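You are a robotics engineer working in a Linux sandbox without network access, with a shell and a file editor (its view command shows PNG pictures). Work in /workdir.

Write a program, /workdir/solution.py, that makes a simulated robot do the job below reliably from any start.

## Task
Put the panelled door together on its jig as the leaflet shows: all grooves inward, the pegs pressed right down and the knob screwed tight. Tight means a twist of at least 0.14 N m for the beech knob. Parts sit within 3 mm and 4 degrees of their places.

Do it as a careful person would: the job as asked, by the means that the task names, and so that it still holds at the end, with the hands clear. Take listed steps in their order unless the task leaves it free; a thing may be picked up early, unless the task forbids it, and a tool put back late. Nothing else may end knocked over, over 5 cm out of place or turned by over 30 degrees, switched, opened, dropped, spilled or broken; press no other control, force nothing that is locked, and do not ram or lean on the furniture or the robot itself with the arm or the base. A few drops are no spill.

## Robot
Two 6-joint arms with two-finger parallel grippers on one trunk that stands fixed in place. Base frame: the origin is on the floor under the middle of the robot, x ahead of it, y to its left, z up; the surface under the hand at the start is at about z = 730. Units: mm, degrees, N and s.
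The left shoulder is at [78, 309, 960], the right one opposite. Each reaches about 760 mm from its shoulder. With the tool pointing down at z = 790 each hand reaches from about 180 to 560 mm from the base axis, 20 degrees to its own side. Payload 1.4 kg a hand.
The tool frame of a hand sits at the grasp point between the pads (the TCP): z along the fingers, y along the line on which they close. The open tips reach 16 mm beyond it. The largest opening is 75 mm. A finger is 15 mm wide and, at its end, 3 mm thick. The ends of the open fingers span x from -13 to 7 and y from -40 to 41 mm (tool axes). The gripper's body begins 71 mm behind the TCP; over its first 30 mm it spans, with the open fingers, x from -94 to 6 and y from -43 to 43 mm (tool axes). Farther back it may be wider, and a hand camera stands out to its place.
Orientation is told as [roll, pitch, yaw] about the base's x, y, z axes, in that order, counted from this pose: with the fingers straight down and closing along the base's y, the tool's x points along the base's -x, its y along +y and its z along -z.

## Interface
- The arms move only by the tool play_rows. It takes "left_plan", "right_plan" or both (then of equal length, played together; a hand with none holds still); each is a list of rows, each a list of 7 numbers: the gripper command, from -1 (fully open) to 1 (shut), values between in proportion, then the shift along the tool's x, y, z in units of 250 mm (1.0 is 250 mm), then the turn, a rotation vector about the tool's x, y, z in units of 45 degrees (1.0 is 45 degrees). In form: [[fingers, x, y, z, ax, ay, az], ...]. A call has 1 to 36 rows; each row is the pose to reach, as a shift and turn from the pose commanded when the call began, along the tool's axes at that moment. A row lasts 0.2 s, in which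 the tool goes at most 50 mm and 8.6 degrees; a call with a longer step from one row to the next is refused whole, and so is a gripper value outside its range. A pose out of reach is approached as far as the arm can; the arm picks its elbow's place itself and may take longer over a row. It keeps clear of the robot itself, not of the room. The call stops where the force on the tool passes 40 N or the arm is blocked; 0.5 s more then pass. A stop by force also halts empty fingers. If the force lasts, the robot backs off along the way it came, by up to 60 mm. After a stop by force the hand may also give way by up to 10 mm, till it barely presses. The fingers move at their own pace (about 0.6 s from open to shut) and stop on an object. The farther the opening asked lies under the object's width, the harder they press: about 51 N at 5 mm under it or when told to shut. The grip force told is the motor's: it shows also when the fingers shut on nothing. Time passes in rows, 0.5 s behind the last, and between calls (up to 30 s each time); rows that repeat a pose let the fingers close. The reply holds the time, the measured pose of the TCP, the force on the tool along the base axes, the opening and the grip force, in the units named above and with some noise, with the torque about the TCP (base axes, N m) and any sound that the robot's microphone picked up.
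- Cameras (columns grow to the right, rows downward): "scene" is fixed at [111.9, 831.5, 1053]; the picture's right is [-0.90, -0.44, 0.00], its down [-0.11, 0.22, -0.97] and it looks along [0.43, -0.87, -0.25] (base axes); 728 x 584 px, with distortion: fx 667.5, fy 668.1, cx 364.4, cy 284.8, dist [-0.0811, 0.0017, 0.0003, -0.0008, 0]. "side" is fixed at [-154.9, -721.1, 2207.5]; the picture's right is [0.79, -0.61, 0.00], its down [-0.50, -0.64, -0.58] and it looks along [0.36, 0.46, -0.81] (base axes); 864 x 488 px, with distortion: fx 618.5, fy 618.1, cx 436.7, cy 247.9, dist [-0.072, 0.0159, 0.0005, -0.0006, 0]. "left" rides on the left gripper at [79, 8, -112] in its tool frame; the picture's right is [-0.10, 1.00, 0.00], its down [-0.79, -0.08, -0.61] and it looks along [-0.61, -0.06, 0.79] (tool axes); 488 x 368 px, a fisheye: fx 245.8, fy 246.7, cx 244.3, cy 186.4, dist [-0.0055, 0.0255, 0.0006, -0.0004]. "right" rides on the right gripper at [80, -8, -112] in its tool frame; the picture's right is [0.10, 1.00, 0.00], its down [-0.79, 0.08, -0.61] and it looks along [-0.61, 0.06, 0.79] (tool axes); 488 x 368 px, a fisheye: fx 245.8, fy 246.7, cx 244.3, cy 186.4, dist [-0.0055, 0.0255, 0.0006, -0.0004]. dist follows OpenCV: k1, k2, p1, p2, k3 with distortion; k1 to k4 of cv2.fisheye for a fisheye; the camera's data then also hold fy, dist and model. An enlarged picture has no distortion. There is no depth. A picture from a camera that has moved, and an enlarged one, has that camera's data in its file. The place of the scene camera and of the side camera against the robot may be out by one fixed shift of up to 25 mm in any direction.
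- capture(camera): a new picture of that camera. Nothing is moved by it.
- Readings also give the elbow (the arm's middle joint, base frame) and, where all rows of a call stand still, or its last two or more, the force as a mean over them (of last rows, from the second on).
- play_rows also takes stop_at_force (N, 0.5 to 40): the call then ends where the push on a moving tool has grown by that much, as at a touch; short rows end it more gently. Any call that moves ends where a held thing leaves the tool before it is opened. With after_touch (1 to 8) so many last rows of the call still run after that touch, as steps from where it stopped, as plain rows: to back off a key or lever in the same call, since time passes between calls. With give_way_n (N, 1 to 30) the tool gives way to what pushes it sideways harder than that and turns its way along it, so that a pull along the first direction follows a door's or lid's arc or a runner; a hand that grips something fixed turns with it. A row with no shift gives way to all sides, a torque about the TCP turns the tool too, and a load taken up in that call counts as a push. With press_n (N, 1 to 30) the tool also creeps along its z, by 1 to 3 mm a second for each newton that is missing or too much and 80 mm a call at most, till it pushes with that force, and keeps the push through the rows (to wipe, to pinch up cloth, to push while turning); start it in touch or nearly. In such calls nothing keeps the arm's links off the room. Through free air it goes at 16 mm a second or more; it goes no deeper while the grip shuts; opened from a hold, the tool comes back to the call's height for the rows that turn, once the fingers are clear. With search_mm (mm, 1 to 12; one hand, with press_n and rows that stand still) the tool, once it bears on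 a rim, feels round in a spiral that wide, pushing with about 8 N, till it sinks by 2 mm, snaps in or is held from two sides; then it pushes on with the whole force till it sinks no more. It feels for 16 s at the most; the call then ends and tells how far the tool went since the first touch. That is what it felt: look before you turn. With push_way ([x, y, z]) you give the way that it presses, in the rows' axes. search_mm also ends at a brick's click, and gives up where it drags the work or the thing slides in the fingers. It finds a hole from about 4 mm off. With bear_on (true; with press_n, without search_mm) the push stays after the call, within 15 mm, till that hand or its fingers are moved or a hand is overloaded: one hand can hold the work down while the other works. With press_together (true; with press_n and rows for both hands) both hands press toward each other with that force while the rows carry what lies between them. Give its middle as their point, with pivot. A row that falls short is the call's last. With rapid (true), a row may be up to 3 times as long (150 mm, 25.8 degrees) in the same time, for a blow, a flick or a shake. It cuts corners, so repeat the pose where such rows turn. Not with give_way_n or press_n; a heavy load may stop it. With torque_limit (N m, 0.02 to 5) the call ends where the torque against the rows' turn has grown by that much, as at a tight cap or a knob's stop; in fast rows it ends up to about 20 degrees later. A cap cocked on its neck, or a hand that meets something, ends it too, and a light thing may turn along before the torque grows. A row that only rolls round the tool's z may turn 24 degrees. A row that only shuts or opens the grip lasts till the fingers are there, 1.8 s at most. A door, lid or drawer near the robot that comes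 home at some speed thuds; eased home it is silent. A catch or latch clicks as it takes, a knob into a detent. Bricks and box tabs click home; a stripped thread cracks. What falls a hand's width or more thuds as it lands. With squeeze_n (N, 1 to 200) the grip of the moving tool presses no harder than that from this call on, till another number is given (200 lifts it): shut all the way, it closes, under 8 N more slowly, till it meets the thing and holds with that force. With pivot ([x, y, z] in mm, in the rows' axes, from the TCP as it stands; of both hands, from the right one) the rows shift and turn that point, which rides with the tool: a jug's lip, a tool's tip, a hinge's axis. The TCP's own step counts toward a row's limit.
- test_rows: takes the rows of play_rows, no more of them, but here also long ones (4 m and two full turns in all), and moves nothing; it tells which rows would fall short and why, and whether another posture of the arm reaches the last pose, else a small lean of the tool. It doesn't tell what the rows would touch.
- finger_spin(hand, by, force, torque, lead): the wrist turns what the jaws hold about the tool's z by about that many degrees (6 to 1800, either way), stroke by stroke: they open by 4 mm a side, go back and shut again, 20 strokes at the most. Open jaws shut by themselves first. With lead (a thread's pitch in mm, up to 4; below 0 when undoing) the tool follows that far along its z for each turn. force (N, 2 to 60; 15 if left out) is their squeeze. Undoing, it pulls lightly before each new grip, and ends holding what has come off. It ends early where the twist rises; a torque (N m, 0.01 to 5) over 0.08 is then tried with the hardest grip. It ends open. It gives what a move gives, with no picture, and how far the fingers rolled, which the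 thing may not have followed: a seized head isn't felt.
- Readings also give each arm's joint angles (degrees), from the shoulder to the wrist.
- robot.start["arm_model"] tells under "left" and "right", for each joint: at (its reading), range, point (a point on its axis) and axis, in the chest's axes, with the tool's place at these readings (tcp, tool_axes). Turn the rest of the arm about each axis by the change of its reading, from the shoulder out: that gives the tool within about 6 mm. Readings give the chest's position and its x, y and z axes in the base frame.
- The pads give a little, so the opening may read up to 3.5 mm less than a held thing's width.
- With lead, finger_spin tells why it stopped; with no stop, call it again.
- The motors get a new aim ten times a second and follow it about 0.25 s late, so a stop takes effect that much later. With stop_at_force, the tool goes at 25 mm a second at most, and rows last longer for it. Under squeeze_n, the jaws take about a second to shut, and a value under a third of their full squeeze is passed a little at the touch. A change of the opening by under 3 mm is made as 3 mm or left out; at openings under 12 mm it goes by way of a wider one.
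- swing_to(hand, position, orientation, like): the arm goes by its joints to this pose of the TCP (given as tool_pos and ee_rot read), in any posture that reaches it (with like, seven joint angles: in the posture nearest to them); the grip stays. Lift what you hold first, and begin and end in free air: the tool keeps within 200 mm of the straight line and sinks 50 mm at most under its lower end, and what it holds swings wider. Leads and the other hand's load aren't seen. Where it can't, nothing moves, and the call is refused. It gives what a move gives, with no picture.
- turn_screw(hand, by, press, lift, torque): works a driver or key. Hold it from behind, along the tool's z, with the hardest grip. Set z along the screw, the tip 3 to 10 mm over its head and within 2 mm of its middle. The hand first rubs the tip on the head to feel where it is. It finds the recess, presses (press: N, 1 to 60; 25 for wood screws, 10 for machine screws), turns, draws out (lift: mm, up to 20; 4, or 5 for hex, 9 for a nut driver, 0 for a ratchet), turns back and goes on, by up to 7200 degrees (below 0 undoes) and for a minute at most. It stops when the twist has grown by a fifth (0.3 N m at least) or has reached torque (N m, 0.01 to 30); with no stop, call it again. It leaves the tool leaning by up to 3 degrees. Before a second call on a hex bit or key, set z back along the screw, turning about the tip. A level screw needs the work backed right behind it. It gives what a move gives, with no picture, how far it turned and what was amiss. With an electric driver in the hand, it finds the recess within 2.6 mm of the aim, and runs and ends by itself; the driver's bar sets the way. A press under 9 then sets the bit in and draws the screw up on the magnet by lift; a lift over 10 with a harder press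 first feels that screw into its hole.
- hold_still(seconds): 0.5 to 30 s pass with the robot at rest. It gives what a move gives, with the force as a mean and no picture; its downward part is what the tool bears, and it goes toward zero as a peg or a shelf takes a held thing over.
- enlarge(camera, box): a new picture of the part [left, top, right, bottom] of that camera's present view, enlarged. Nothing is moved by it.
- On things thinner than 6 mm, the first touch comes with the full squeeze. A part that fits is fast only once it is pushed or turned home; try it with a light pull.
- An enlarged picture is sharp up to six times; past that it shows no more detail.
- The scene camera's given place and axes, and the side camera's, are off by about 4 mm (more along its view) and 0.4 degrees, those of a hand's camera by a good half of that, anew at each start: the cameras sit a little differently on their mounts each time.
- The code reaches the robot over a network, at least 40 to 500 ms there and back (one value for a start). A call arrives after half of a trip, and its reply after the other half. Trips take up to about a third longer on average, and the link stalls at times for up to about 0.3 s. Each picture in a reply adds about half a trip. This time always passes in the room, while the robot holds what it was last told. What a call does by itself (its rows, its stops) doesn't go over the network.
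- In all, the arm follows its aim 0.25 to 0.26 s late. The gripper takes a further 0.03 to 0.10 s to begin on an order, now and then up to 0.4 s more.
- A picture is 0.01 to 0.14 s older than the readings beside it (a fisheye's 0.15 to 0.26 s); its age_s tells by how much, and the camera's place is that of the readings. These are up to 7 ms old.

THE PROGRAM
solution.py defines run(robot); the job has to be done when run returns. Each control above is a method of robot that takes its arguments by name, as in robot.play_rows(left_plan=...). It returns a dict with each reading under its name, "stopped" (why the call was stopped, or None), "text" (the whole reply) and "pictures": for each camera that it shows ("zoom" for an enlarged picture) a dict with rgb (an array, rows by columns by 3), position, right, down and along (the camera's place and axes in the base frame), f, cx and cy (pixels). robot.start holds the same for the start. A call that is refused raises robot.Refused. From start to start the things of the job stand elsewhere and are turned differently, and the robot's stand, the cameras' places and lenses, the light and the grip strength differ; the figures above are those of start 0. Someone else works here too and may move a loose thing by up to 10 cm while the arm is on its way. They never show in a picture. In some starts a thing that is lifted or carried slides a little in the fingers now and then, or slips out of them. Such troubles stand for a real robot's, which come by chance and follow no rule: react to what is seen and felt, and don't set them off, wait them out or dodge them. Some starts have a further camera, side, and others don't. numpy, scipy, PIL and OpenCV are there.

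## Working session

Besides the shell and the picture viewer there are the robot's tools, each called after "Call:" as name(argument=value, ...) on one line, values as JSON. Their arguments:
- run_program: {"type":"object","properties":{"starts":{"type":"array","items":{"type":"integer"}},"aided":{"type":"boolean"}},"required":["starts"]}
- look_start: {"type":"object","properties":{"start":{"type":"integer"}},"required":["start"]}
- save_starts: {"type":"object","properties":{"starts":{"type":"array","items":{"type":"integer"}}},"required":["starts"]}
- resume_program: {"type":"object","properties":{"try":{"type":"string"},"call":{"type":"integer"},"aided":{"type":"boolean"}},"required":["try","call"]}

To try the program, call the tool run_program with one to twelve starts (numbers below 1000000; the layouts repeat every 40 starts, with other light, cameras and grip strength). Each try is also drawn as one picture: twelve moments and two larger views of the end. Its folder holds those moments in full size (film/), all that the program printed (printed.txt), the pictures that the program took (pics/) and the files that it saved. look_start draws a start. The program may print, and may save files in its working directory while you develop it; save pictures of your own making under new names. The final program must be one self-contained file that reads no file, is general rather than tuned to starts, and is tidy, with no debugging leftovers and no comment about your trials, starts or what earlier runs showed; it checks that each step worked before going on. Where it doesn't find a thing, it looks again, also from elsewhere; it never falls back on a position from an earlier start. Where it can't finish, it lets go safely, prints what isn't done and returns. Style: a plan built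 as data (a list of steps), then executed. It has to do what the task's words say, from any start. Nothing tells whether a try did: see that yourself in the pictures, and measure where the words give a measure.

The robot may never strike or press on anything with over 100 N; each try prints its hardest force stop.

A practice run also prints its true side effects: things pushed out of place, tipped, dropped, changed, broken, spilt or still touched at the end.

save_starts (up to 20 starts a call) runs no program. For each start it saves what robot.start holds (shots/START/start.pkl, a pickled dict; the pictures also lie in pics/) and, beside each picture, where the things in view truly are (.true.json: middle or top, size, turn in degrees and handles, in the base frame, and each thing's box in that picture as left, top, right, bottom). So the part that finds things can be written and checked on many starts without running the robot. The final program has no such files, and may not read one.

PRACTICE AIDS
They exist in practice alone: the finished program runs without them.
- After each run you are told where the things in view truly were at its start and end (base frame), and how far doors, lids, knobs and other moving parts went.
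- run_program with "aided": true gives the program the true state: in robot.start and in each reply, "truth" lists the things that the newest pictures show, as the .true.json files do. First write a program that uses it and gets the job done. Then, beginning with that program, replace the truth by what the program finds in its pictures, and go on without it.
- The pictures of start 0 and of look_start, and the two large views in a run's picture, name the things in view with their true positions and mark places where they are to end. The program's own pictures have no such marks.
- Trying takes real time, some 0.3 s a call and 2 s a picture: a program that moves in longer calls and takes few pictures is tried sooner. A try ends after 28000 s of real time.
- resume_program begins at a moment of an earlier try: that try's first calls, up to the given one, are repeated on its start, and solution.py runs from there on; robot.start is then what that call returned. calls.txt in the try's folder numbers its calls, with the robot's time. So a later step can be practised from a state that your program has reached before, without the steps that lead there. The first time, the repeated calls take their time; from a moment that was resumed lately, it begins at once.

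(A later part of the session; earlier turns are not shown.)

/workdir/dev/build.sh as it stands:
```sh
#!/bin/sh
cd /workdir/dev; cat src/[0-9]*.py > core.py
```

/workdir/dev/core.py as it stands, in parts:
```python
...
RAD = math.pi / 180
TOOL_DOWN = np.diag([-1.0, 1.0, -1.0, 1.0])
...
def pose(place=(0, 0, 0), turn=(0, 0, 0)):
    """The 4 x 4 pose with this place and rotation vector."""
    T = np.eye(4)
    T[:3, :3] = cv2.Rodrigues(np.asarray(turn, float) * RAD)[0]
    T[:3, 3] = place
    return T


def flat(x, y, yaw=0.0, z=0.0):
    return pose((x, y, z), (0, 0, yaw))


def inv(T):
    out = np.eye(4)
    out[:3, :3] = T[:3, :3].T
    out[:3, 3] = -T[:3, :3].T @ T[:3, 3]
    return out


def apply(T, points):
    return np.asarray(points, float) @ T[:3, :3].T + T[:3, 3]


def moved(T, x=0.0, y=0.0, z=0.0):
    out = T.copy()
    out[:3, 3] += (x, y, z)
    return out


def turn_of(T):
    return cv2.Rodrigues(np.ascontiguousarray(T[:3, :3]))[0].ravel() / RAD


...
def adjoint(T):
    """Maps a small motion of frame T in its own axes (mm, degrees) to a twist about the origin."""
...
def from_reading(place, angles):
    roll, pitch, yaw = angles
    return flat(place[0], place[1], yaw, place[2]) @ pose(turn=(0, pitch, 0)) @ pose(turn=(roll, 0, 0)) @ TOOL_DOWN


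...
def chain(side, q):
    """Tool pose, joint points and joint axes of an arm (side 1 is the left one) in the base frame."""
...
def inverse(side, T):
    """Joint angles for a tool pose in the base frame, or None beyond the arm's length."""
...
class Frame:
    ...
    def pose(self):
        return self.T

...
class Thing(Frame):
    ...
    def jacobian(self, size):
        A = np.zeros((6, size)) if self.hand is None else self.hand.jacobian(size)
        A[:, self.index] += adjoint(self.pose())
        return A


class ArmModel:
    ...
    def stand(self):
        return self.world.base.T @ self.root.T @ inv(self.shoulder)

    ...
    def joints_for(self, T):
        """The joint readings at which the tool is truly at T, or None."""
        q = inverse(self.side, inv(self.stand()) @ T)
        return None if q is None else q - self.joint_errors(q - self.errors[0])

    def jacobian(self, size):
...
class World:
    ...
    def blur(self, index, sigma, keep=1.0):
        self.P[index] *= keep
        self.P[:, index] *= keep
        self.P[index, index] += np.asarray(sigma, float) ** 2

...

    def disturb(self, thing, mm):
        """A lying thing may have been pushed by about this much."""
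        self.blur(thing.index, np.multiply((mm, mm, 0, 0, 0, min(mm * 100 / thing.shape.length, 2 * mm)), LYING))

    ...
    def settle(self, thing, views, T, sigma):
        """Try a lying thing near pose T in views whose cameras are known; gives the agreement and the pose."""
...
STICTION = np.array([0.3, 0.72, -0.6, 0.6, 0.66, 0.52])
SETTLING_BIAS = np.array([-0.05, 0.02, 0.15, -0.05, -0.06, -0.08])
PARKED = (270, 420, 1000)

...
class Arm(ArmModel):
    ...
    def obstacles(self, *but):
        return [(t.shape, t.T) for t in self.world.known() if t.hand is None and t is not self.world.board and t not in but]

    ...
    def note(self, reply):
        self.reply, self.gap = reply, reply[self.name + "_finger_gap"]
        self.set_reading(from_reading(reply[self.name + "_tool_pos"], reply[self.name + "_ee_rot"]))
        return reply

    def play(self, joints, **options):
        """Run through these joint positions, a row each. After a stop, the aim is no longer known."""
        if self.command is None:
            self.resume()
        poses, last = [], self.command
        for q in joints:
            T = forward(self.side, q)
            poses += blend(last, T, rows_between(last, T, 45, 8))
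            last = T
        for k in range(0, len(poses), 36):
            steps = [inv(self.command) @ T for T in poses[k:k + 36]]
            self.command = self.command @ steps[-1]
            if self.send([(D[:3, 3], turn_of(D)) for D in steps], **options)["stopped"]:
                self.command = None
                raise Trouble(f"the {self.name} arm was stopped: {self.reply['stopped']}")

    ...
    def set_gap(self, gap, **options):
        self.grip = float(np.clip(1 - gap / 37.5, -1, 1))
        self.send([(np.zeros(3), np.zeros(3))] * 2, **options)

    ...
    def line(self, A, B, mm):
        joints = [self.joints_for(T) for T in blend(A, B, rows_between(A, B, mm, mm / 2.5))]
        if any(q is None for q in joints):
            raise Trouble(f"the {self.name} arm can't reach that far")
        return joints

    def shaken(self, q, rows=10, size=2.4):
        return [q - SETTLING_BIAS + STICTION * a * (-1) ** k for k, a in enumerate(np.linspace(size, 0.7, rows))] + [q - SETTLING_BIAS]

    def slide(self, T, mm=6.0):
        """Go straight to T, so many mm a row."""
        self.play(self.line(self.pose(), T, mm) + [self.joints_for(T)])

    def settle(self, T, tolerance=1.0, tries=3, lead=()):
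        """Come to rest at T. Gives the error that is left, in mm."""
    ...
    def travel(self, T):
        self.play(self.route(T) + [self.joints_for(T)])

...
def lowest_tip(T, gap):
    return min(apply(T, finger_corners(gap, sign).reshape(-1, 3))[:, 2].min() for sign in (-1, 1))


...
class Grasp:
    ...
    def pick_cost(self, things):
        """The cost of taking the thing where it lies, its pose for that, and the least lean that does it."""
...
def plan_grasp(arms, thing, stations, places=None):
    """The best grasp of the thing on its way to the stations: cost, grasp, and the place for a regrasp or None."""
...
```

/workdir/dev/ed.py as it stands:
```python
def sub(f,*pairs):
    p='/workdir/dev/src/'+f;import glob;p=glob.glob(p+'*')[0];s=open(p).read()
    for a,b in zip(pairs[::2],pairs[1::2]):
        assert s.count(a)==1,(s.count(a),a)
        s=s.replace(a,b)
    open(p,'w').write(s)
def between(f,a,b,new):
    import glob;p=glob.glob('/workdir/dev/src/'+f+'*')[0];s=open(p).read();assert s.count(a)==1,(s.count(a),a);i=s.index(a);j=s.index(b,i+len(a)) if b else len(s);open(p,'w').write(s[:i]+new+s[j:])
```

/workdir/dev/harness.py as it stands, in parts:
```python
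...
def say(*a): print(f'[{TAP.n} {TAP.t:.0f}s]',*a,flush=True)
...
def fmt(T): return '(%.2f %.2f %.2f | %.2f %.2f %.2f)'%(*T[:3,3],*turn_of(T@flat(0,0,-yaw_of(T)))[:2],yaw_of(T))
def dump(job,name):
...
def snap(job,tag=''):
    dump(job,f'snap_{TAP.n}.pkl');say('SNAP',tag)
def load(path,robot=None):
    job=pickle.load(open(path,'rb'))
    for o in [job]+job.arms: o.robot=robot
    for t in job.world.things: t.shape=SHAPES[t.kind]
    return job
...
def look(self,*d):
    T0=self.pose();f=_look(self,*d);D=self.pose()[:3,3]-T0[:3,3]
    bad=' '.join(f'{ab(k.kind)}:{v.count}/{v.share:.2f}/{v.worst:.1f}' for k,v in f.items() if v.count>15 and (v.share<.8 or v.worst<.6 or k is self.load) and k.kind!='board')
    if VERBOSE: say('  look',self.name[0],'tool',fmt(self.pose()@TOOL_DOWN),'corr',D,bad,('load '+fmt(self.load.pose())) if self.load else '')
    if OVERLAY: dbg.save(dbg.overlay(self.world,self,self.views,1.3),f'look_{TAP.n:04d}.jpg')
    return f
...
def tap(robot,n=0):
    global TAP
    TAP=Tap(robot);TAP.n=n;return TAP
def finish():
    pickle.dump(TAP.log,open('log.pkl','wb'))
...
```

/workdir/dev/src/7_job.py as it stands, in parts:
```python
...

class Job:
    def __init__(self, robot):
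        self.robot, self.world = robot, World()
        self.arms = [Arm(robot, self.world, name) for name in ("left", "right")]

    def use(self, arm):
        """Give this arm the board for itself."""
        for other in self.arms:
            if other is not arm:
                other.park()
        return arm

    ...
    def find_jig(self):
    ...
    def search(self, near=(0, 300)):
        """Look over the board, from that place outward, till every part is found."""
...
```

```bash
cd /workdir/dev; cat > /tmp/e.py <<'EOF'
import sys;sys.path.insert(0,'/workdir/dev')
from ed import *
sub('4','''    def disturb(self, thing, mm):''','''    def attach(self, thing, hand, turn):
        """From now on the thing rides with this hand; its frame is turned by turn, which leaves its looks the same."""
        size, T = len(self.P), thing.pose() @ turn
        F = np.eye(size)
        F[thing.index] = np.linalg.solve(adjoint(T), thing.jacobian(size) - hand.jacobian(size))
        thing.hand, thing.T, self.P = hand, inv(hand.pose()) @ T, F @ self.P @ F.T

    def disturb(self, thing, mm):''')
sub('5','''PARKED =''','''STIFFNESS = np.array([80, 80, 80, 11, 11, 11]) * 1000 * RAD    # N mm per degree
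PARKED =''',
'''    def shaken(self''','''    def give(self, q, force):
        """How far beyond q the joints must aim for the fingertips to push with this force."""
        T, points, axes = chain(self.side, q)
        return (np.cross(apply(T, (0, 0, 10)) - points, force @ self.stand()[:3, :3]) * axes).sum(1) / STIFFNESS

    def holding(self, T):
        """The tool's pose that puts the load at T."""
        return T @ inv(self.load.T)

    def shaken(self''')
open('/workdir/dev/src/7_job.py','a').write('''
    # -- taking and laying down

    def pick(self, grasp):
        """Take a thing with this grasp and lift it clear. Tells whether it is in the hand."""
        arm, thing, world = self.use(grasp.arm), grasp.thing, self.world
        _, planned, lean = grasp.pick_cost(arm.obstacles(thing))
        turn, rise = inv(thing.T) @ planned, thing.shape.height + 12 - lowest_tip(grasp.hold, 0)
        back = rise * planned[:3, :3] @ (0, -math.tan(lean * RAD), 1)
        arm.set_gap(grasp.gap)
        arm.travel(moved(grasp.tool(planned, lean), *back))
        fit = arm.look()[thing]
        if thing.lost or fit.poor or np.abs(thing.T @ turn - planned)[:2].dot((40, 40, 0, 1)).max() > 8:
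            return False
        tool = grasp.tool(thing.T @ turn, lean)
        arm.settle(tool, 1.2, lead=arm.line(arm.pose(), moved(tool, *(0.1 * back)), 6))
        arm.set_gap(0, squeeze_n=GRIP_FORCE)
        if not -4.5 < arm.gap - grasp.width < 2:
            arm.set_gap(grasp.gap)
            arm.slide(moved(tool, *back))
            world.disturb(thing, 5)
            return False
        world.attach(thing, arm, turn)
        off = inv(grasp.hold @ thing.T)
        thing.T, arm.load = inv(pose(off[:3, 3] * (1, 0, 1), turn_of(off) * (0, 1, 0)) @ grasp.hold), thing
        world.blur(thing.index[1::2], (0.4, 1.0, 0.6), 0.0)
        world.blur(thing.index[::2], np.multiply((0.4, 0.3, 0.4), 1 + abs(lean)))
        arm.slide(moved(tool, *back))
        return True
''')
sub('7','''

class Job:''','''GRIP_FORCE = 40


class Job:''')
EOF
python3 /tmp/e.py; ./build.sh; cat > ../solution.py <<'EOF'
import sys;sys.path.insert(0,'/workdir/dev')
from harness import *
def run(robot):
    r=tap(robot);job=Job(r)
    try:
        job.find_jig();job.search();snap(job,'survey')
        t=[t for t in job.world.things if t.kind=='middle rail'][0]
        st=[flat(-43,26),flat(-11,26)]
        c,g,via=plan_grasp(job.arms,t,st);say(c,g.arm.name,g.offset,g.tilt,via)
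        ok=job.pick(g);a=g.arm;say('picked',ok,a.gap,a.reply['left_gripper_force'],fmt(t.T))
        a.look();say('in hand',fmt(t.T))
        a.travel(a.holding(moved(st[0],z=10)));a.look((47,26,10));say('in hand',fmt(t.T))
        e=a.settle(a.holding(moved(st[0],z=3)));a.look((47,26,10));say(e,'in hand',fmt(t.T))
        snap(job,'hover')
    finally: finish()
EOF
```

```text
(no output)
```

Call:
run_program(starts=[8])

```text
start 8: the program ran to its end; ended at 106 s after 28 calls; force stops 0; side effects: door mid rail is still touched; picture: runs/013_start8/film.png
truly, at the start (base frame, mm): knob stile middle [582.0, 55.0, 766.0], turned -90.0 degrees; end rail middle [497.0, 277.0, 760.0], turned -90.0 degrees; end rail middle [497.0, 417.0, 760.0], turned -90.0 degrees; middle rail middle [497.0, 347.0, 760.0], turned -90.0 degrees; long muntin middle [359.0, 345.0, 760.0], turned -90.0 degrees; short muntin middle [297.0, 325.0, 760.0], turned -90.0 degrees; long panel middle [563.0, -230.0, 759.0], turned -90.0 degrees; short panel middle [387.0, -177.0, 759.0], turned -90.0 degrees; long panel middle [476.0, -230.0, 759.0], turned -90.0 degrees; short panel middle [387.0, -294.0, 759.0], turned -90.0 degrees; walnut peg middle [307.0, -150.0, 769.0], turned -90.0 degrees; walnut peg middle [307.0, -188.0, 769.0], turned -90.0 degrees; walnut peg middle [307.0, -226.0, 769.0], turned -90.0 degrees; walnut peg middle [307.0, -264.0, 769.0], turned -90.0 degrees; beech knob middle [307.0, -317.0, 765.0], turned -90.0 degrees; door jig board middle [435.0, 55.0, 747.0], turned -90.0 degrees
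truly, at the end (base frame, mm): knob stile middle [582.0, 55.0, 766.0], turned -90.0 degrees; end rail middle [497.0, 277.0, 760.0], turned -90.0 degrees; end rail middle [497.0, 417.0, 760.0], turned -90.0 degrees; middle rail middle [393.0, 79.0, 762.0], turned -90.0 degrees; long muntin middle [359.0, 345.0, 760.0], turned -90.0 degrees; short muntin middle [297.0, 325.0, 760.0], turned -90.0 degrees; long panel middle [563.0, -230.0, 759.0], turned -90.0 degrees; short panel middle [387.0, -177.0, 759.0], turned -90.0 degrees; long panel middle [476.0, -230.0, 759.0], turned -90.0 degrees; short panel middle [387.0, -294.0, 759.0], turned -90.0 degrees; walnut peg middle [307.0, -150.0, 769.0], turned -90.0 degrees; walnut peg middle [307.0, -188.0, 769.0], turned -90.0 degrees; walnut peg middle [307.0, -226.0, 769.0], turned -90.0 degrees; walnut peg middle [307.0, -264.0, 769.0], turned -90.0 degrees; beech knob middle [307.0, -317.0, 765.0], turned -90.0 degrees; door jig board middle [435.0, 55.0, 747.0], turned -90.0 degrees
[5 14s]   look l tool (6.75 308.54 219.70 | -0.13 0.48 89.94) corr [-0.28  2.76  4.44]  
[7 35s]   look l tool (9.33 104.15 212.79 | -0.11 0.46 89.82) corr [ 0.86  2.46 -1.2 ]  
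[10 56s]   look r tool (-9.51 -147.61 211.75 | 11.46 -0.04 89.26) corr [-0.44 -1.64  0.08]  
[12 67s]   look r tool (-7.37 -298.10 211.45 | 0.72 0.69 89.98) corr [0.4  3.57 0.77]  
[12 67s] SNAP survey
[12 67s] 0.04444576085573895 left 0.0 0 None
[16 83s]   look l tool (63.95 295.86 51.68 | -0.24 0.03 -0.15) corr [ 1.51  2.25 -0.26]  
[19 91s] picked True 35.3 40.2 (1.65 0.00 19.04 | 0.00 -179.93 0.00)
[20 91s]   look l tool (59.47 290.24 35.73 | -0.17 1.14 -0.45) corr [ 0.54 -1.73 -1.3 ] mr:50/0.96/0.9 load (57.10 290.14 17.65 | -0.07 1.21 -0.45)
[20 91s] in hand (2.01 -0.07 18.11 | 148.79 -101.08 111.63)
[23 97s]   look l tool (-37.16 28.08 33.37 | 0.02 -0.28 -0.12) corr [ 1.    2.68 -0.57] mr:62/0.97/0.8 load (-39.15 28.07 15.25 | 0.08 -0.29 -0.02)
[23 97s] in hand (2.08 -0.02 18.11 | 173.33 48.29 -148.76)
[28 106s]   look l tool (-40.33 24.64 20.09 | -0.14 0.04 -0.11) corr [-0.32 -0.08 -0.43] mr:65/1.00/1.0 load (-42.39 24.61 2.08 | -0.02 -0.07 0.02)
[28 106s] 1.703479614594884 in hand (2.05 0.01 18.02 | 129.17 125.13 -91.69)
[28 106s] SNAP hover
```

View /workdir/runs/013_start8/look_0028.jpg

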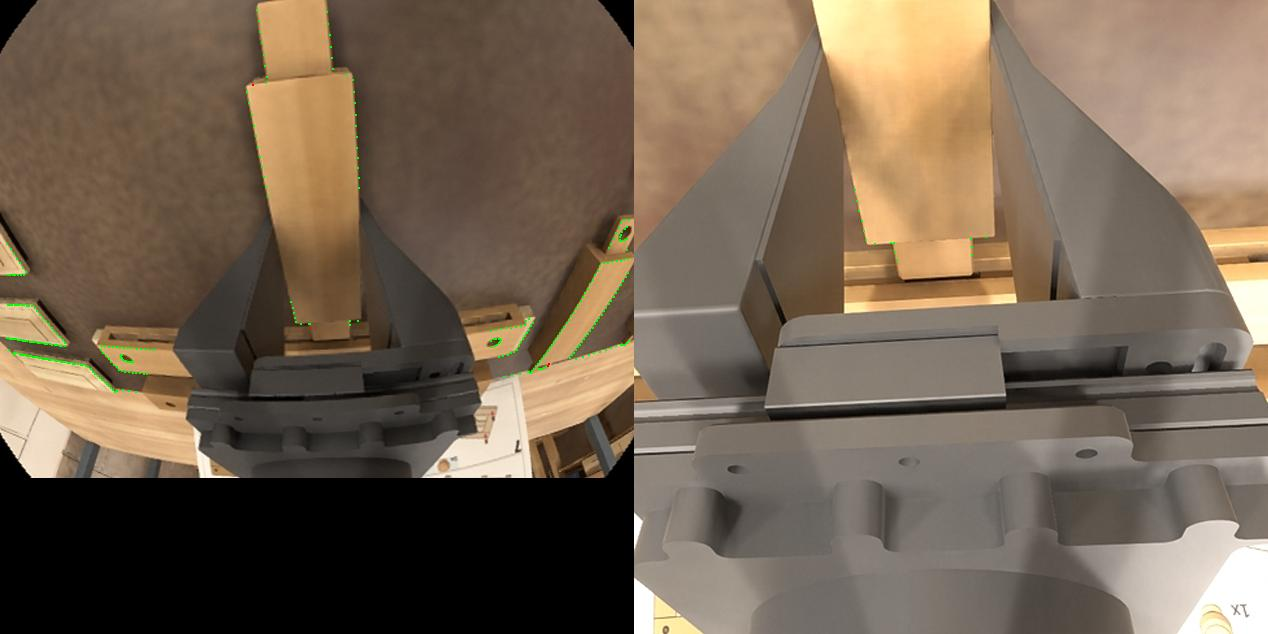

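```bash
cd /workdir; cat runs/013_start8/calls.txt | tail -16; python3 - <<'EOF'
import pickle,sys;sys.path.insert(0,'dev')
from core import *
np.set_printoptions(precision=2,suppress=True,linewidth=170)
L=pickle.load(open('runs/013_start8/log.pkl','rb'))
for n,k,kw,r in L[16:]:
    if k=='play_rows':
        T=from_reading(r['left_tool_pos'],r['left_ee_rot']);print(n,len(kw['left_plan']),r['left_tool_pos'],inverse(1,T),r['left_ft_force'],r['left_finger_gap'])
print(L[-3][3]['text'])
EOF
ls runs; ls dev/*.py
```

```text
13 77.1 s play_rows
14 78.2 s play_rows
15 83.4 s play_rows
16 83.5 s capture
17 87.5 s play_rows
18 89.1 s play_rows
19 90.8 s play_rows
20 90.9 s capture
21 97.0 s play_rows
22 97.0 s capture
23 97.1 s enlarge
24 100.2 s play_rows
25 103.0 s play_rows
26 105.8 s play_rows
27 105.8 s capture
28 105.9 s enlarge
17 16 [499.0, 345.6, 769.7] [-4.78 56.86 68.53 52.35 91.59 -5.58] [-0.2, -0.9, 0.1] 56.0
18 2 [498.9, 345.4, 769.8] [-4.76 56.83 68.57 52.34 91.59 -5.46] [-0.3, -0.7, 0.9] 35.3
19 6 [494.2, 345.6, 787.6] [-4.83 55.35 67.29 56.3  91.61 -5.53] [0.5, -0.2, -0.4] 35.3
21 26 [396.4, 74.5, 785.1] [31.27 45.4  86.23 45.65 91.5  30.73] [-0.3, 0.7, -0.6] 35.3
24 11 [393.4, 72.1, 772.8] [31.72 46.46 87.46 43.33 91.43 31.08] [1.4, 0.0, -0.9] 35.3
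25 11 [391.4, 73.0, 771.2] [31.64 46.79 87.35 43.75 91.16 31.12] [-0.3, 0.6, -0.6] 35.3
26 11 [393.4, 71.5, 772.3] [31.68 46.76 87.08 43.62 91.2  31.25] [-0.4, 0.5, -0.4] 35.3
time: 105.8
left_tool_pos: [393.4, 71.5, 772.3]
left_ee_rot: [-0.3, -2.8, -0.4]
left_ft_force: [-0.4, 0.5, -0.4]
left_moment: [0.0, -0.01, 0.03]
left_finger_gap: 35.3
left_gripper_force: 40.9
left_joint angles: [31.7, 46.8, 0.0, 87.1, 43.6, 91.2, 31.3]
left_elbow: [240.8, 188.1, 1140.8]
right_tool_pos: [271.4, -421.2, 998.0]
right_ee_rot: [1.1, 0.0, -2.9]
right_ft_force: [0.4, -0.2, 1.5]
right_moment: [-0.02, 0.01, 0.0]
right_finger_gap: 74.9
right_gripper_force: 0.0
right_joint angles: [-26.4, 2.9, 0.0, 97.5, 80.0, 89.0, -23.5]
right_elbow: [90.0, -314.9, 1224.0]
left joints allow a turn about the tool's z of: [150.0, -80.0]
chest position: [0.1, 0.2, 959.9]
chest axes: [[1.0, 0.0, 0.0], [0.0, 1.0, 0.0], [0.0, 0.0, 1.0]]
003_start1
004_start1
005_start1
006_start1
007_start27
007_start6
008_start1
009_start1
010_start1
010_start2
011_start5
011_start8
012_start2
012_start34
012_start5
013_start8
dev/ba.py
dev/cal0.py
dev/core.py
dev/dbg.py
dev/ed.py
dev/harness.py
dev/kin.py
dev/kin0.py
dev/sheet.py
dev/vis0.py
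```

```bash
cd /workdir; cat > solution.py <<'EOF'
import sys;sys.path.insert(0,'/workdir/dev')
from harness import *
def run(robot):
    r=tap(robot,28);job=load('/workdir/runs/013_start8/snap_28.pkl',r);a=job.arms[0];out=[]
    try:
        a.slide(moved(a.pose(),-10,0,25));q0=a.q.copy();rng=np.random.default_rng(1)
        for k in range(70):
            d=q0+rng.normal(size=6)*(0.25 if k%2 else 0.12)-a.q
            if k%5==4: d*=0.3
            before=a.q.copy();cmd=a.q+d+np.abs(STICTION)*np.sign(d)*(0.9,1.1)[k//2%2]-SETTLING_BIAS
            a.play([cmd]*2);q1=a.q.copy();f=a.reply['left_ft_force'];q2=q1
            if k%7==0: a.note(r.hold_still(seconds=2));q2=a.q.copy()
            out.append((before,cmd,q1,q2))
        pickle.dump(out,open('out.pkl','wb'))
    finally: finish()
EOF
```

```text
(no output)
```

Call:
resume_program(try="013_start8", call=28)

```text
start 8: the program crashed; ended at 171 s after 56 calls; force stops 0; side effects: door mid rail is still touched; picture: runs/014_start8/film.png
truly, at the start (base frame, mm): knob stile middle [582.0, 55.0, 766.0], turned -90.0 degrees; end rail middle [497.0, 277.0, 760.0], turned -90.0 degrees; end rail middle [497.0, 417.0, 760.0], turned -90.0 degrees; middle rail middle [497.0, 347.0, 760.0], turned -90.0 degrees; long muntin middle [359.0, 345.0, 760.0], turned -90.0 degrees; short muntin middle [297.0, 325.0, 760.0], turned -90.0 degrees; long panel middle [563.0, -230.0, 759.0], turned -90.0 degrees; short panel middle [387.0, -177.0, 759.0], turned -90.0 degrees; long panel middle [476.0, -230.0, 759.0], turned -90.0 degrees; short panel middle [387.0, -294.0, 759.0], turned -90.0 degrees; walnut peg middle [307.0, -150.0, 769.0], turned -90.0 degrees; walnut peg middle [307.0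, -188.0, 769.0], turned -90.0 degrees; walnut peg middle [307.0, -226.0, 769.0], turned -90.0 degrees; walnut peg middle [307.0, -264.0, 769.0], turned -90.0 degrees; beech knob middle [307.0, -317.0, 765.0], turned -90.0 degrees; door jig board middle [435.0, 55.0, 747.0], turned -90.0 degrees
truly, at the end (base frame, mm): knob stile middle [582.0, 55.0, 766.0], turned -90.0 degrees; end rail middle [497.0, 277.0, 760.0], turned -90.0 degrees; end rail middle [497.0, 417.0, 760.0], turned -90.0 degrees; middle rail middle [381.0, 82.0, 775.0], turned -90.0 degrees; long muntin middle [359.0, 345.0, 760.0], turned -90.0 degrees; short muntin middle [297.0, 325.0, 760.0], turned -90.0 degrees; long panel middle [563.0, -230.0, 759.0], turned -90.0 degrees; short panel middle [387.0, -177.0, 759.0], turned -90.0 degrees; long panel middle [476.0, -230.0, 759.0], turned -90.0 degrees; short panel middle [387.0, -294.0, 759.0], turned -90.0 degrees; walnut peg middle [307.0, -150.0, 769.0], turned -90.0 degrees; walnut peg middle [307.0, -188.0, 769.0], turned -90.0 degrees; walnut peg middle [307.0, -226.0, 769.0], turned -90.0 degrees; walnut peg middle [307.0, -264.0, 769.0], turned -90.0 degrees; beech knob middle [307.0, -317.0, 765.0], turned -90.0 degrees; door jig board middle [435.0, 55.0, 747.0], turned -90.0 degrees
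Traceback (most recent call last):
  File "solution.py", line 11, in run
    a.play([cmd]*2);q1=a.q.copy();f=a.reply['left_ft_force'];q2=q1
    ~~~~~~^^^^^^^^^
  File "/workdir/dev/core.py", line 976, in play
    if self.send([(D[:3, 3], turn_of(D)) for D in steps], **options)["stopped"]:
       ~~~~~~~~~^^^^^^^^^^^^^^^^^^^^^^^^^^^^^^^^^^^^^^^^^^^^^^^^^^^^
  File "/workdir/dev/core.py", line 982, in send
    return self.note(self.robot.play_rows(**{self.name + "_plan": rows}, **options))
                     ~~~~~~~~~~~~~~~~~~~~^^^^^^^^^^^^^^^^^^^^^^^^^^^^^^^^^^^^^^^^^^
  File "/workdir/dev/harness.py", line 13, in g
    s.n+=1;r=f(**kw);s.t=r.get('time',s.t)
             ~^^^^^^
Refused: row 1 steps farther than a row can; nothing moved
```

```bash
cd /workdir/dev; cat > /tmp/e.py <<'EOF'
import sys;sys.path.insert(0,'/workdir/dev')
from ed import *
sub('5','self.command = self.command @ steps[-1]','self.command = poses[k + len(steps) - 1]')
EOF
python3 /tmp/e.py; ./build.sh
```

```text
(no output)
```

Call:
resume_program(try="013_start8", call=28)

```text
start 8: the program ran to its end; ended at 201 s after 81 calls; force stops 0; side effects: door mid rail is still touched; picture: runs/015_start8/film.png
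truly, at the start (base frame, mm): knob stile middle [582.0, 55.0, 766.0], turned -90.0 degrees; end rail middle [497.0, 277.0, 760.0], turned -90.0 degrees; end rail middle [497.0, 417.0, 760.0], turned -90.0 degrees; middle rail middle [497.0, 347.0, 760.0], turned -90.0 degrees; long muntin middle [359.0, 345.0, 760.0], turned -90.0 degrees; short muntin middle [297.0, 325.0, 760.0], turned -90.0 degrees; long panel middle [563.0, -230.0, 759.0], turned -90.0 degrees; short panel middle [387.0, -177.0, 759.0], turned -90.0 degrees; long panel middle [476.0, -230.0, 759.0], turned -90.0 degrees; short panel middle [387.0, -294.0, 759.0], turned -90.0 degrees; walnut peg middle [307.0, -150.0, 769.0], turned -90.0 degrees; walnut peg middle [307.0, -188.0, 769.0], turned -90.0 degrees; walnut peg middle [307.0, -226.0, 769.0], turned -90.0 degrees; walnut peg middle [307.0, -264.0, 769.0], turned -90.0 degrees; beech knob middle [307.0, -317.0, 765.0], turned -90.0 degrees; door jig board middle [435.0, 55.0, 747.0], turned -90.0 degrees
truly, at the end (base frame, mm): knob stile middle [582.0, 55.0, 766.0], turned -90.0 degrees; end rail middle [497.0, 277.0, 760.0], turned -90.0 degrees; end rail middle [497.0, 417.0, 760.0], turned -90.0 degrees; middle rail middle [382.0, 78.0, 778.0], turned -90.0 degrees; long muntin middle [359.0, 345.0, 760.0], turned -90.0 degrees; short muntin middle [297.0, 325.0, 760.0], turned -90.0 degrees; long panel middle [563.0, -230.0, 759.0], turned -90.0 degrees; short panel middle [387.0, -177.0, 759.0], turned -90.0 degrees; long panel middle [476.0, -230.0, 759.0], turned -90.0 degrees; short panel middle [387.0, -294.0, 759.0], turned -90.0 degrees; walnut peg middle [307.0, -150.0, 769.0], turned -90.0 degrees; walnut peg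 middle [307.0, -188.0, 769.0], turned -90.0 degrees; walnut peg middle [307.0, -226.0, 769.0], turned -90.0 degrees; walnut peg middle [307.0, -264.0, 769.0], turned -90.0 degrees; beech knob middle [307.0, -317.0, 765.0], turned -90.0 degrees; door jig board middle [435.0, 55.0, 747.0], turned -90.0 degrees
```

```bash
cd /workdir; python3 - <<'EOF'
import pickle,sys;sys.path.insert(0,'dev')
from core import *
import matplotlib
EOF
python3 - <<'EOF'
import pickle,sys;sys.path.insert(0,'/workdir/dev')
import numpy as np,cv2
np.set_printoptions(precision=2,suppress=True,linewidth=170)
o=np.array(pickle.load(open('/workdir/runs/015_start8/out.pkl','rb')))
b,c,q1,q2=o.transpose(1,0,2)
im=np.full((600,1200,3),255,np.uint8)
for j in range(6):
    ox,oy=200+400*(j%3),150+300*(j//3)
    cv2.line(im,(ox-190,oy),(ox+190,oy),(0,0,0));cv2.line(im,(ox,oy-140),(ox,oy+140),(0,0,0))
    for t in (-1,-.5,.5,1): cv2.line(im,(int(ox+t*120),oy-4),(int(ox+t*120),oy+4),(0,0,0));cv2.line(im,(ox-4,int(oy+t*120)),(ox+4,int(oy+t*120)),(0,0,0))
    for x,y in zip(c[:,j]-b[:,j],q1[:,j]-b[:,j]): cv2.circle(im,(int(ox+x*120),int(oy-y*120)),2,(0,0,255),-1)
    for s in (1,-1):
        m=((q1-b)[:,j]*s>0.08);e=(c-q1)[m,j];print(j,s,m.sum(),e.mean().round(2),e.std().round(3),end=' | ')
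    print()
print((q2-q1)[::7])
cv2.imwrite('/tmp/p.png',im)
EOF
```

```text
0 1 28 0.11 0.09 | 0 -1 39 -0.21 0.1 | 
1 1 24 0.32 0.555 | 1 -1 23 -0.9 0.13 | 
2 1 32 0.14 0.217 | 2 -1 33 -0.4 0.286 | 
3 1 36 0.32 0.222 | 3 -1 32 -0.01 0.206 | 
4 1 33 0.18 0.124 | 4 -1 37 -0.33 0.102 | 
5 1 29 0.17 0.105 | 5 -1 40 -0.34 0.113 | 
[[ 0.02  0.    0.02 -0.02  0.    0.02]
 [ 0.    0.01 -0.06  0.06  0.    0.  ]
 [-0.01  0.02 -0.03  0.01 -0.   -0.01]
 [ 0.    0.03 -0.05  0.02  0.    0.  ]
 [-0.01  0.02 -0.03  0.01 -0.   -0.01]
 [-0.02 -0.03 -0.   -0.02 -0.09 -0.02]
 [ 0.02 -0.01  0.08  0.01 -0.06 -0.08]
 [-0.03 -0.03  0.02 -0.05 -0.09 -0.03]
 [-0.08 -0.08  0.11 -0.16 -0.03 -0.08]
 [ 0.02 -0.01  0.01 -0.    0.    0.02]]Traceback (most recent call last):
  File "<stdin>", line 3, in <module>
ModuleNotFoundError: No module named 'matplotlib'
```

View /tmp/p.png

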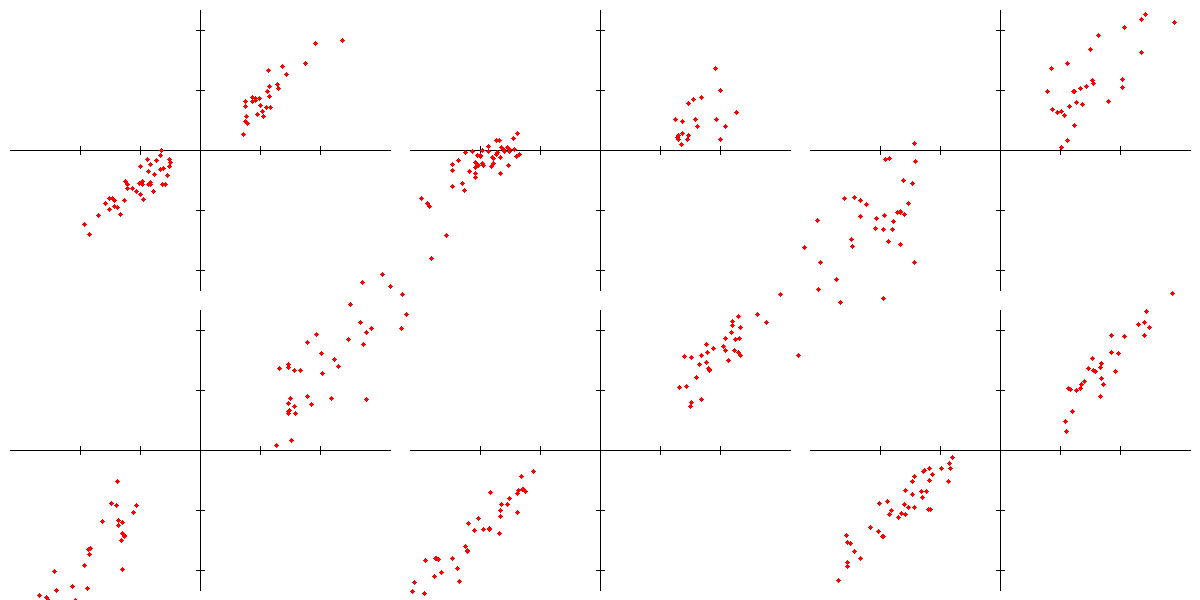

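```bash
cd /workdir; cat > solution.py <<'EOF'
import sys;sys.path.insert(0,'/workdir/dev')
from harness import *
import harness
def run(robot):
    r=tap(robot,28);job=load('/workdir/runs/013_start8/snap_28.pkl',r);a=job.arms[0];t=a.load;W=job.world
    harness.VERBOSE=False
    def show(tag,look=False):
        s=fmt(t.pose())
        if look:
            W.blur(t.index,(1,.1,.7,.3,2,.2));f=a.look((47,26,10))[t];s+=' seen '+fmt(t.pose())+' inhand '+fmt(t.T@flat(0,0,0)@TOOL_DOWN)+' %.2f'%f.share
        say(tag,s,a.reply['left_ft_force'],a.gap)
    def aim(T,F):
        q=a.joints_for(a.holding(T));return q+a.give(q,np.array(F,float))
    try:
        a.play(a.shaken(aim(flat(-43,26),(0,0,-2.5))));show('down',1)
        a.set_gap(0,squeeze_n=6);show('light',1)
        for k in range(9):
            x=t.pose()[0,3];rows=[]
            for i in range(14):
                s=min(1,(i+1)/6)
                rows.append(aim(flat(min(x+3*s,-11),26+2.0*math.sin(i*2*math.pi/7)*(k>1)),(1.5,0,-2))+STICTION*1.2*(-1)**i-SETTLING_BIAS)
            a.play(rows+[aim(flat(min(x+3,-11),26),(1.5,0,-2))]);show('push',k%2==0)
    finally: finish()
EOF
```

```text
(no output)
```

Call:
resume_program(try="013_start8", call=28)

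```text
start 8: the program ran to its end; ended at 145 s after 25 calls; force stops 0; side effects: door mid rail is still touched; picture: runs/016_start8/film.png
truly, at the start (base frame, mm): knob stile middle [582.0, 55.0, 766.0], turned -90.0 degrees; end rail middle [497.0, 277.0, 760.0], turned -90.0 degrees; end rail middle [497.0, 417.0, 760.0], turned -90.0 degrees; middle rail middle [497.0, 347.0, 760.0], turned -90.0 degrees; long muntin middle [359.0, 345.0, 760.0], turned -90.0 degrees; short muntin middle [297.0, 325.0, 760.0], turned -90.0 degrees; long panel middle [563.0, -230.0, 759.0], turned -90.0 degrees; short panel middle [387.0, -177.0, 759.0], turned -90.0 degrees; long panel middle [476.0, -230.0, 759.0], turned -90.0 degrees; short panel middle [387.0, -294.0, 759.0], turned -90.0 degrees; walnut peg middle [307.0, -150.0, 769.0], turned -90.0 degrees; walnut peg middle [307.0, -188.0, 769.0], turned -90.0 degrees; walnut peg middle [307.0, -226.0, 769.0], turned -90.0 degrees; walnut peg middle [307.0, -264.0, 769.0], turned -90.0 degrees; beech knob middle [307.0, -317.0, 765.0], turned -90.0 degrees; door jig board middle [435.0, 55.0, 747.0], turned -90.0 degrees
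truly, at the end (base frame, mm): knob stile middle [582.0, 55.0, 766.0], turned -90.0 degrees; end rail middle [497.0, 277.0, 760.0], turned -90.0 degrees; end rail middle [497.0, 417.0, 760.0], turned -90.0 degrees; middle rail middle [424.0, 81.0, 760.0], turned -90.0 degrees; long muntin middle [359.0, 345.0, 760.0], turned -90.0 degrees; short muntin middle [297.0, 325.0, 760.0], turned -90.0 degrees; long panel middle [563.0, -230.0, 759.0], turned -90.0 degrees; short panel middle [387.0, -177.0, 759.0], turned -90.0 degrees; long panel middle [476.0, -230.0, 759.0], turned -90.0 degrees; short panel middle [387.0, -294.0, 759.0], turned -90.0 degrees; walnut peg middle [307.0, -150.0, 769.0], turned -90.0 degrees; walnut peg middle [307.0, -188.0, 769.0], turned -90.0 degrees; walnut peg middle [307.0, -226.0, 769.0], turned -90.0 degrees; walnut peg middle [307.0, -264.0, 769.0], turned -90.0 degrees; beech knob middle [307.0, -317.0, 765.0], turned -90.0 degrees; door jig board middle [435.0, 55.0, 747.0], turned -90.0 degrees
[31 109s] down (-42.77 26.47 0.08 | 0.04 -0.12 0.20) seen (-42.98 26.62 0.33 | -0.01 -0.27 0.07) inhand (2.11 0.02 17.98 | -0.07 -0.23 -0.17) 0.98 [0.2, 0.5, 2.3] 35.3
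[34 110s] light (-43.26 25.88 0.38 | -0.01 -0.26 0.04) seen (-43.25 26.47 0.36 | -0.03 -0.31 0.11) inhand (2.22 0.03 17.94 | -0.04 -0.26 -0.21) 0.98 [1.2, -0.2, 0.7] 36.0
[37 114s] push (-31.82 26.13 -0.37 | -0.27 -1.68 0.30) seen (-32.92 25.47 0.07 | -0.23 -0.10 0.06) inhand (2.34 0.02 17.68 | -0.07 1.30 -0.28) 0.98 [-1.2, 1.3, 0.2] 36.0
[38 118s] push (-22.60 26.23 -0.21 | -0.04 -1.62 0.23) [0.1, 0.4, 2.5] 36.0
[41 122s] push (-10.65 25.37 -0.51 | -0.06 -1.90 0.44) seen (-11.43 25.34 -0.05 | -0.03 -0.14 0.24) inhand (2.75 0.03 17.23 | -0.05 2.99 -0.29) 0.97 [0.0, 0.3, 2.4] 36.0
[42 126s] push (-10.76 26.53 -0.18 | 0.13 0.03 0.15) [0.3, -1.7, 5.2] 36.0
[45 129s] push (-10.86 26.54 -0.44 | 0.42 0.13 -0.01) seen (-11.58 26.13 -0.14 | 0.28 -0.03 -0.17) inhand (3.15 0.03 16.89 | -0.02 2.76 -0.24) 0.97 [-1.1, -0.3, 3.0] 36.0
[46 133s] push (-11.37 26.14 -0.38 | 0.03 -0.06 -0.04) [0.2, -0.8, 2.7] 36.0
[49 137s] push (-11.08 26.41 -0.78 | 0.05 0.23 0.08) seen (-11.67 26.08 -0.31 | 0.04 0.11 -0.11) inhand (3.38 0.04 16.62 | -0.00 2.67 -0.20) 0.95 [-2.0, 0.0, 2.0] 36.0
[50 141s] push (-11.21 26.76 -0.77 | 0.21 0.14 -0.00) [-0.9, 0.2, 2.0] 36.0
[53 145s] push (-11.32 26.41 -0.94 | 0.22 0.24 0.01) seen (-11.73 26.40 -0.27 | 0.18 0.12 -0.09) inhand (3.47 0.04 16.20 | 0.02 2.50 -0.18) 0.95 [-0.7, -0.8, 1.1] 36.0
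```

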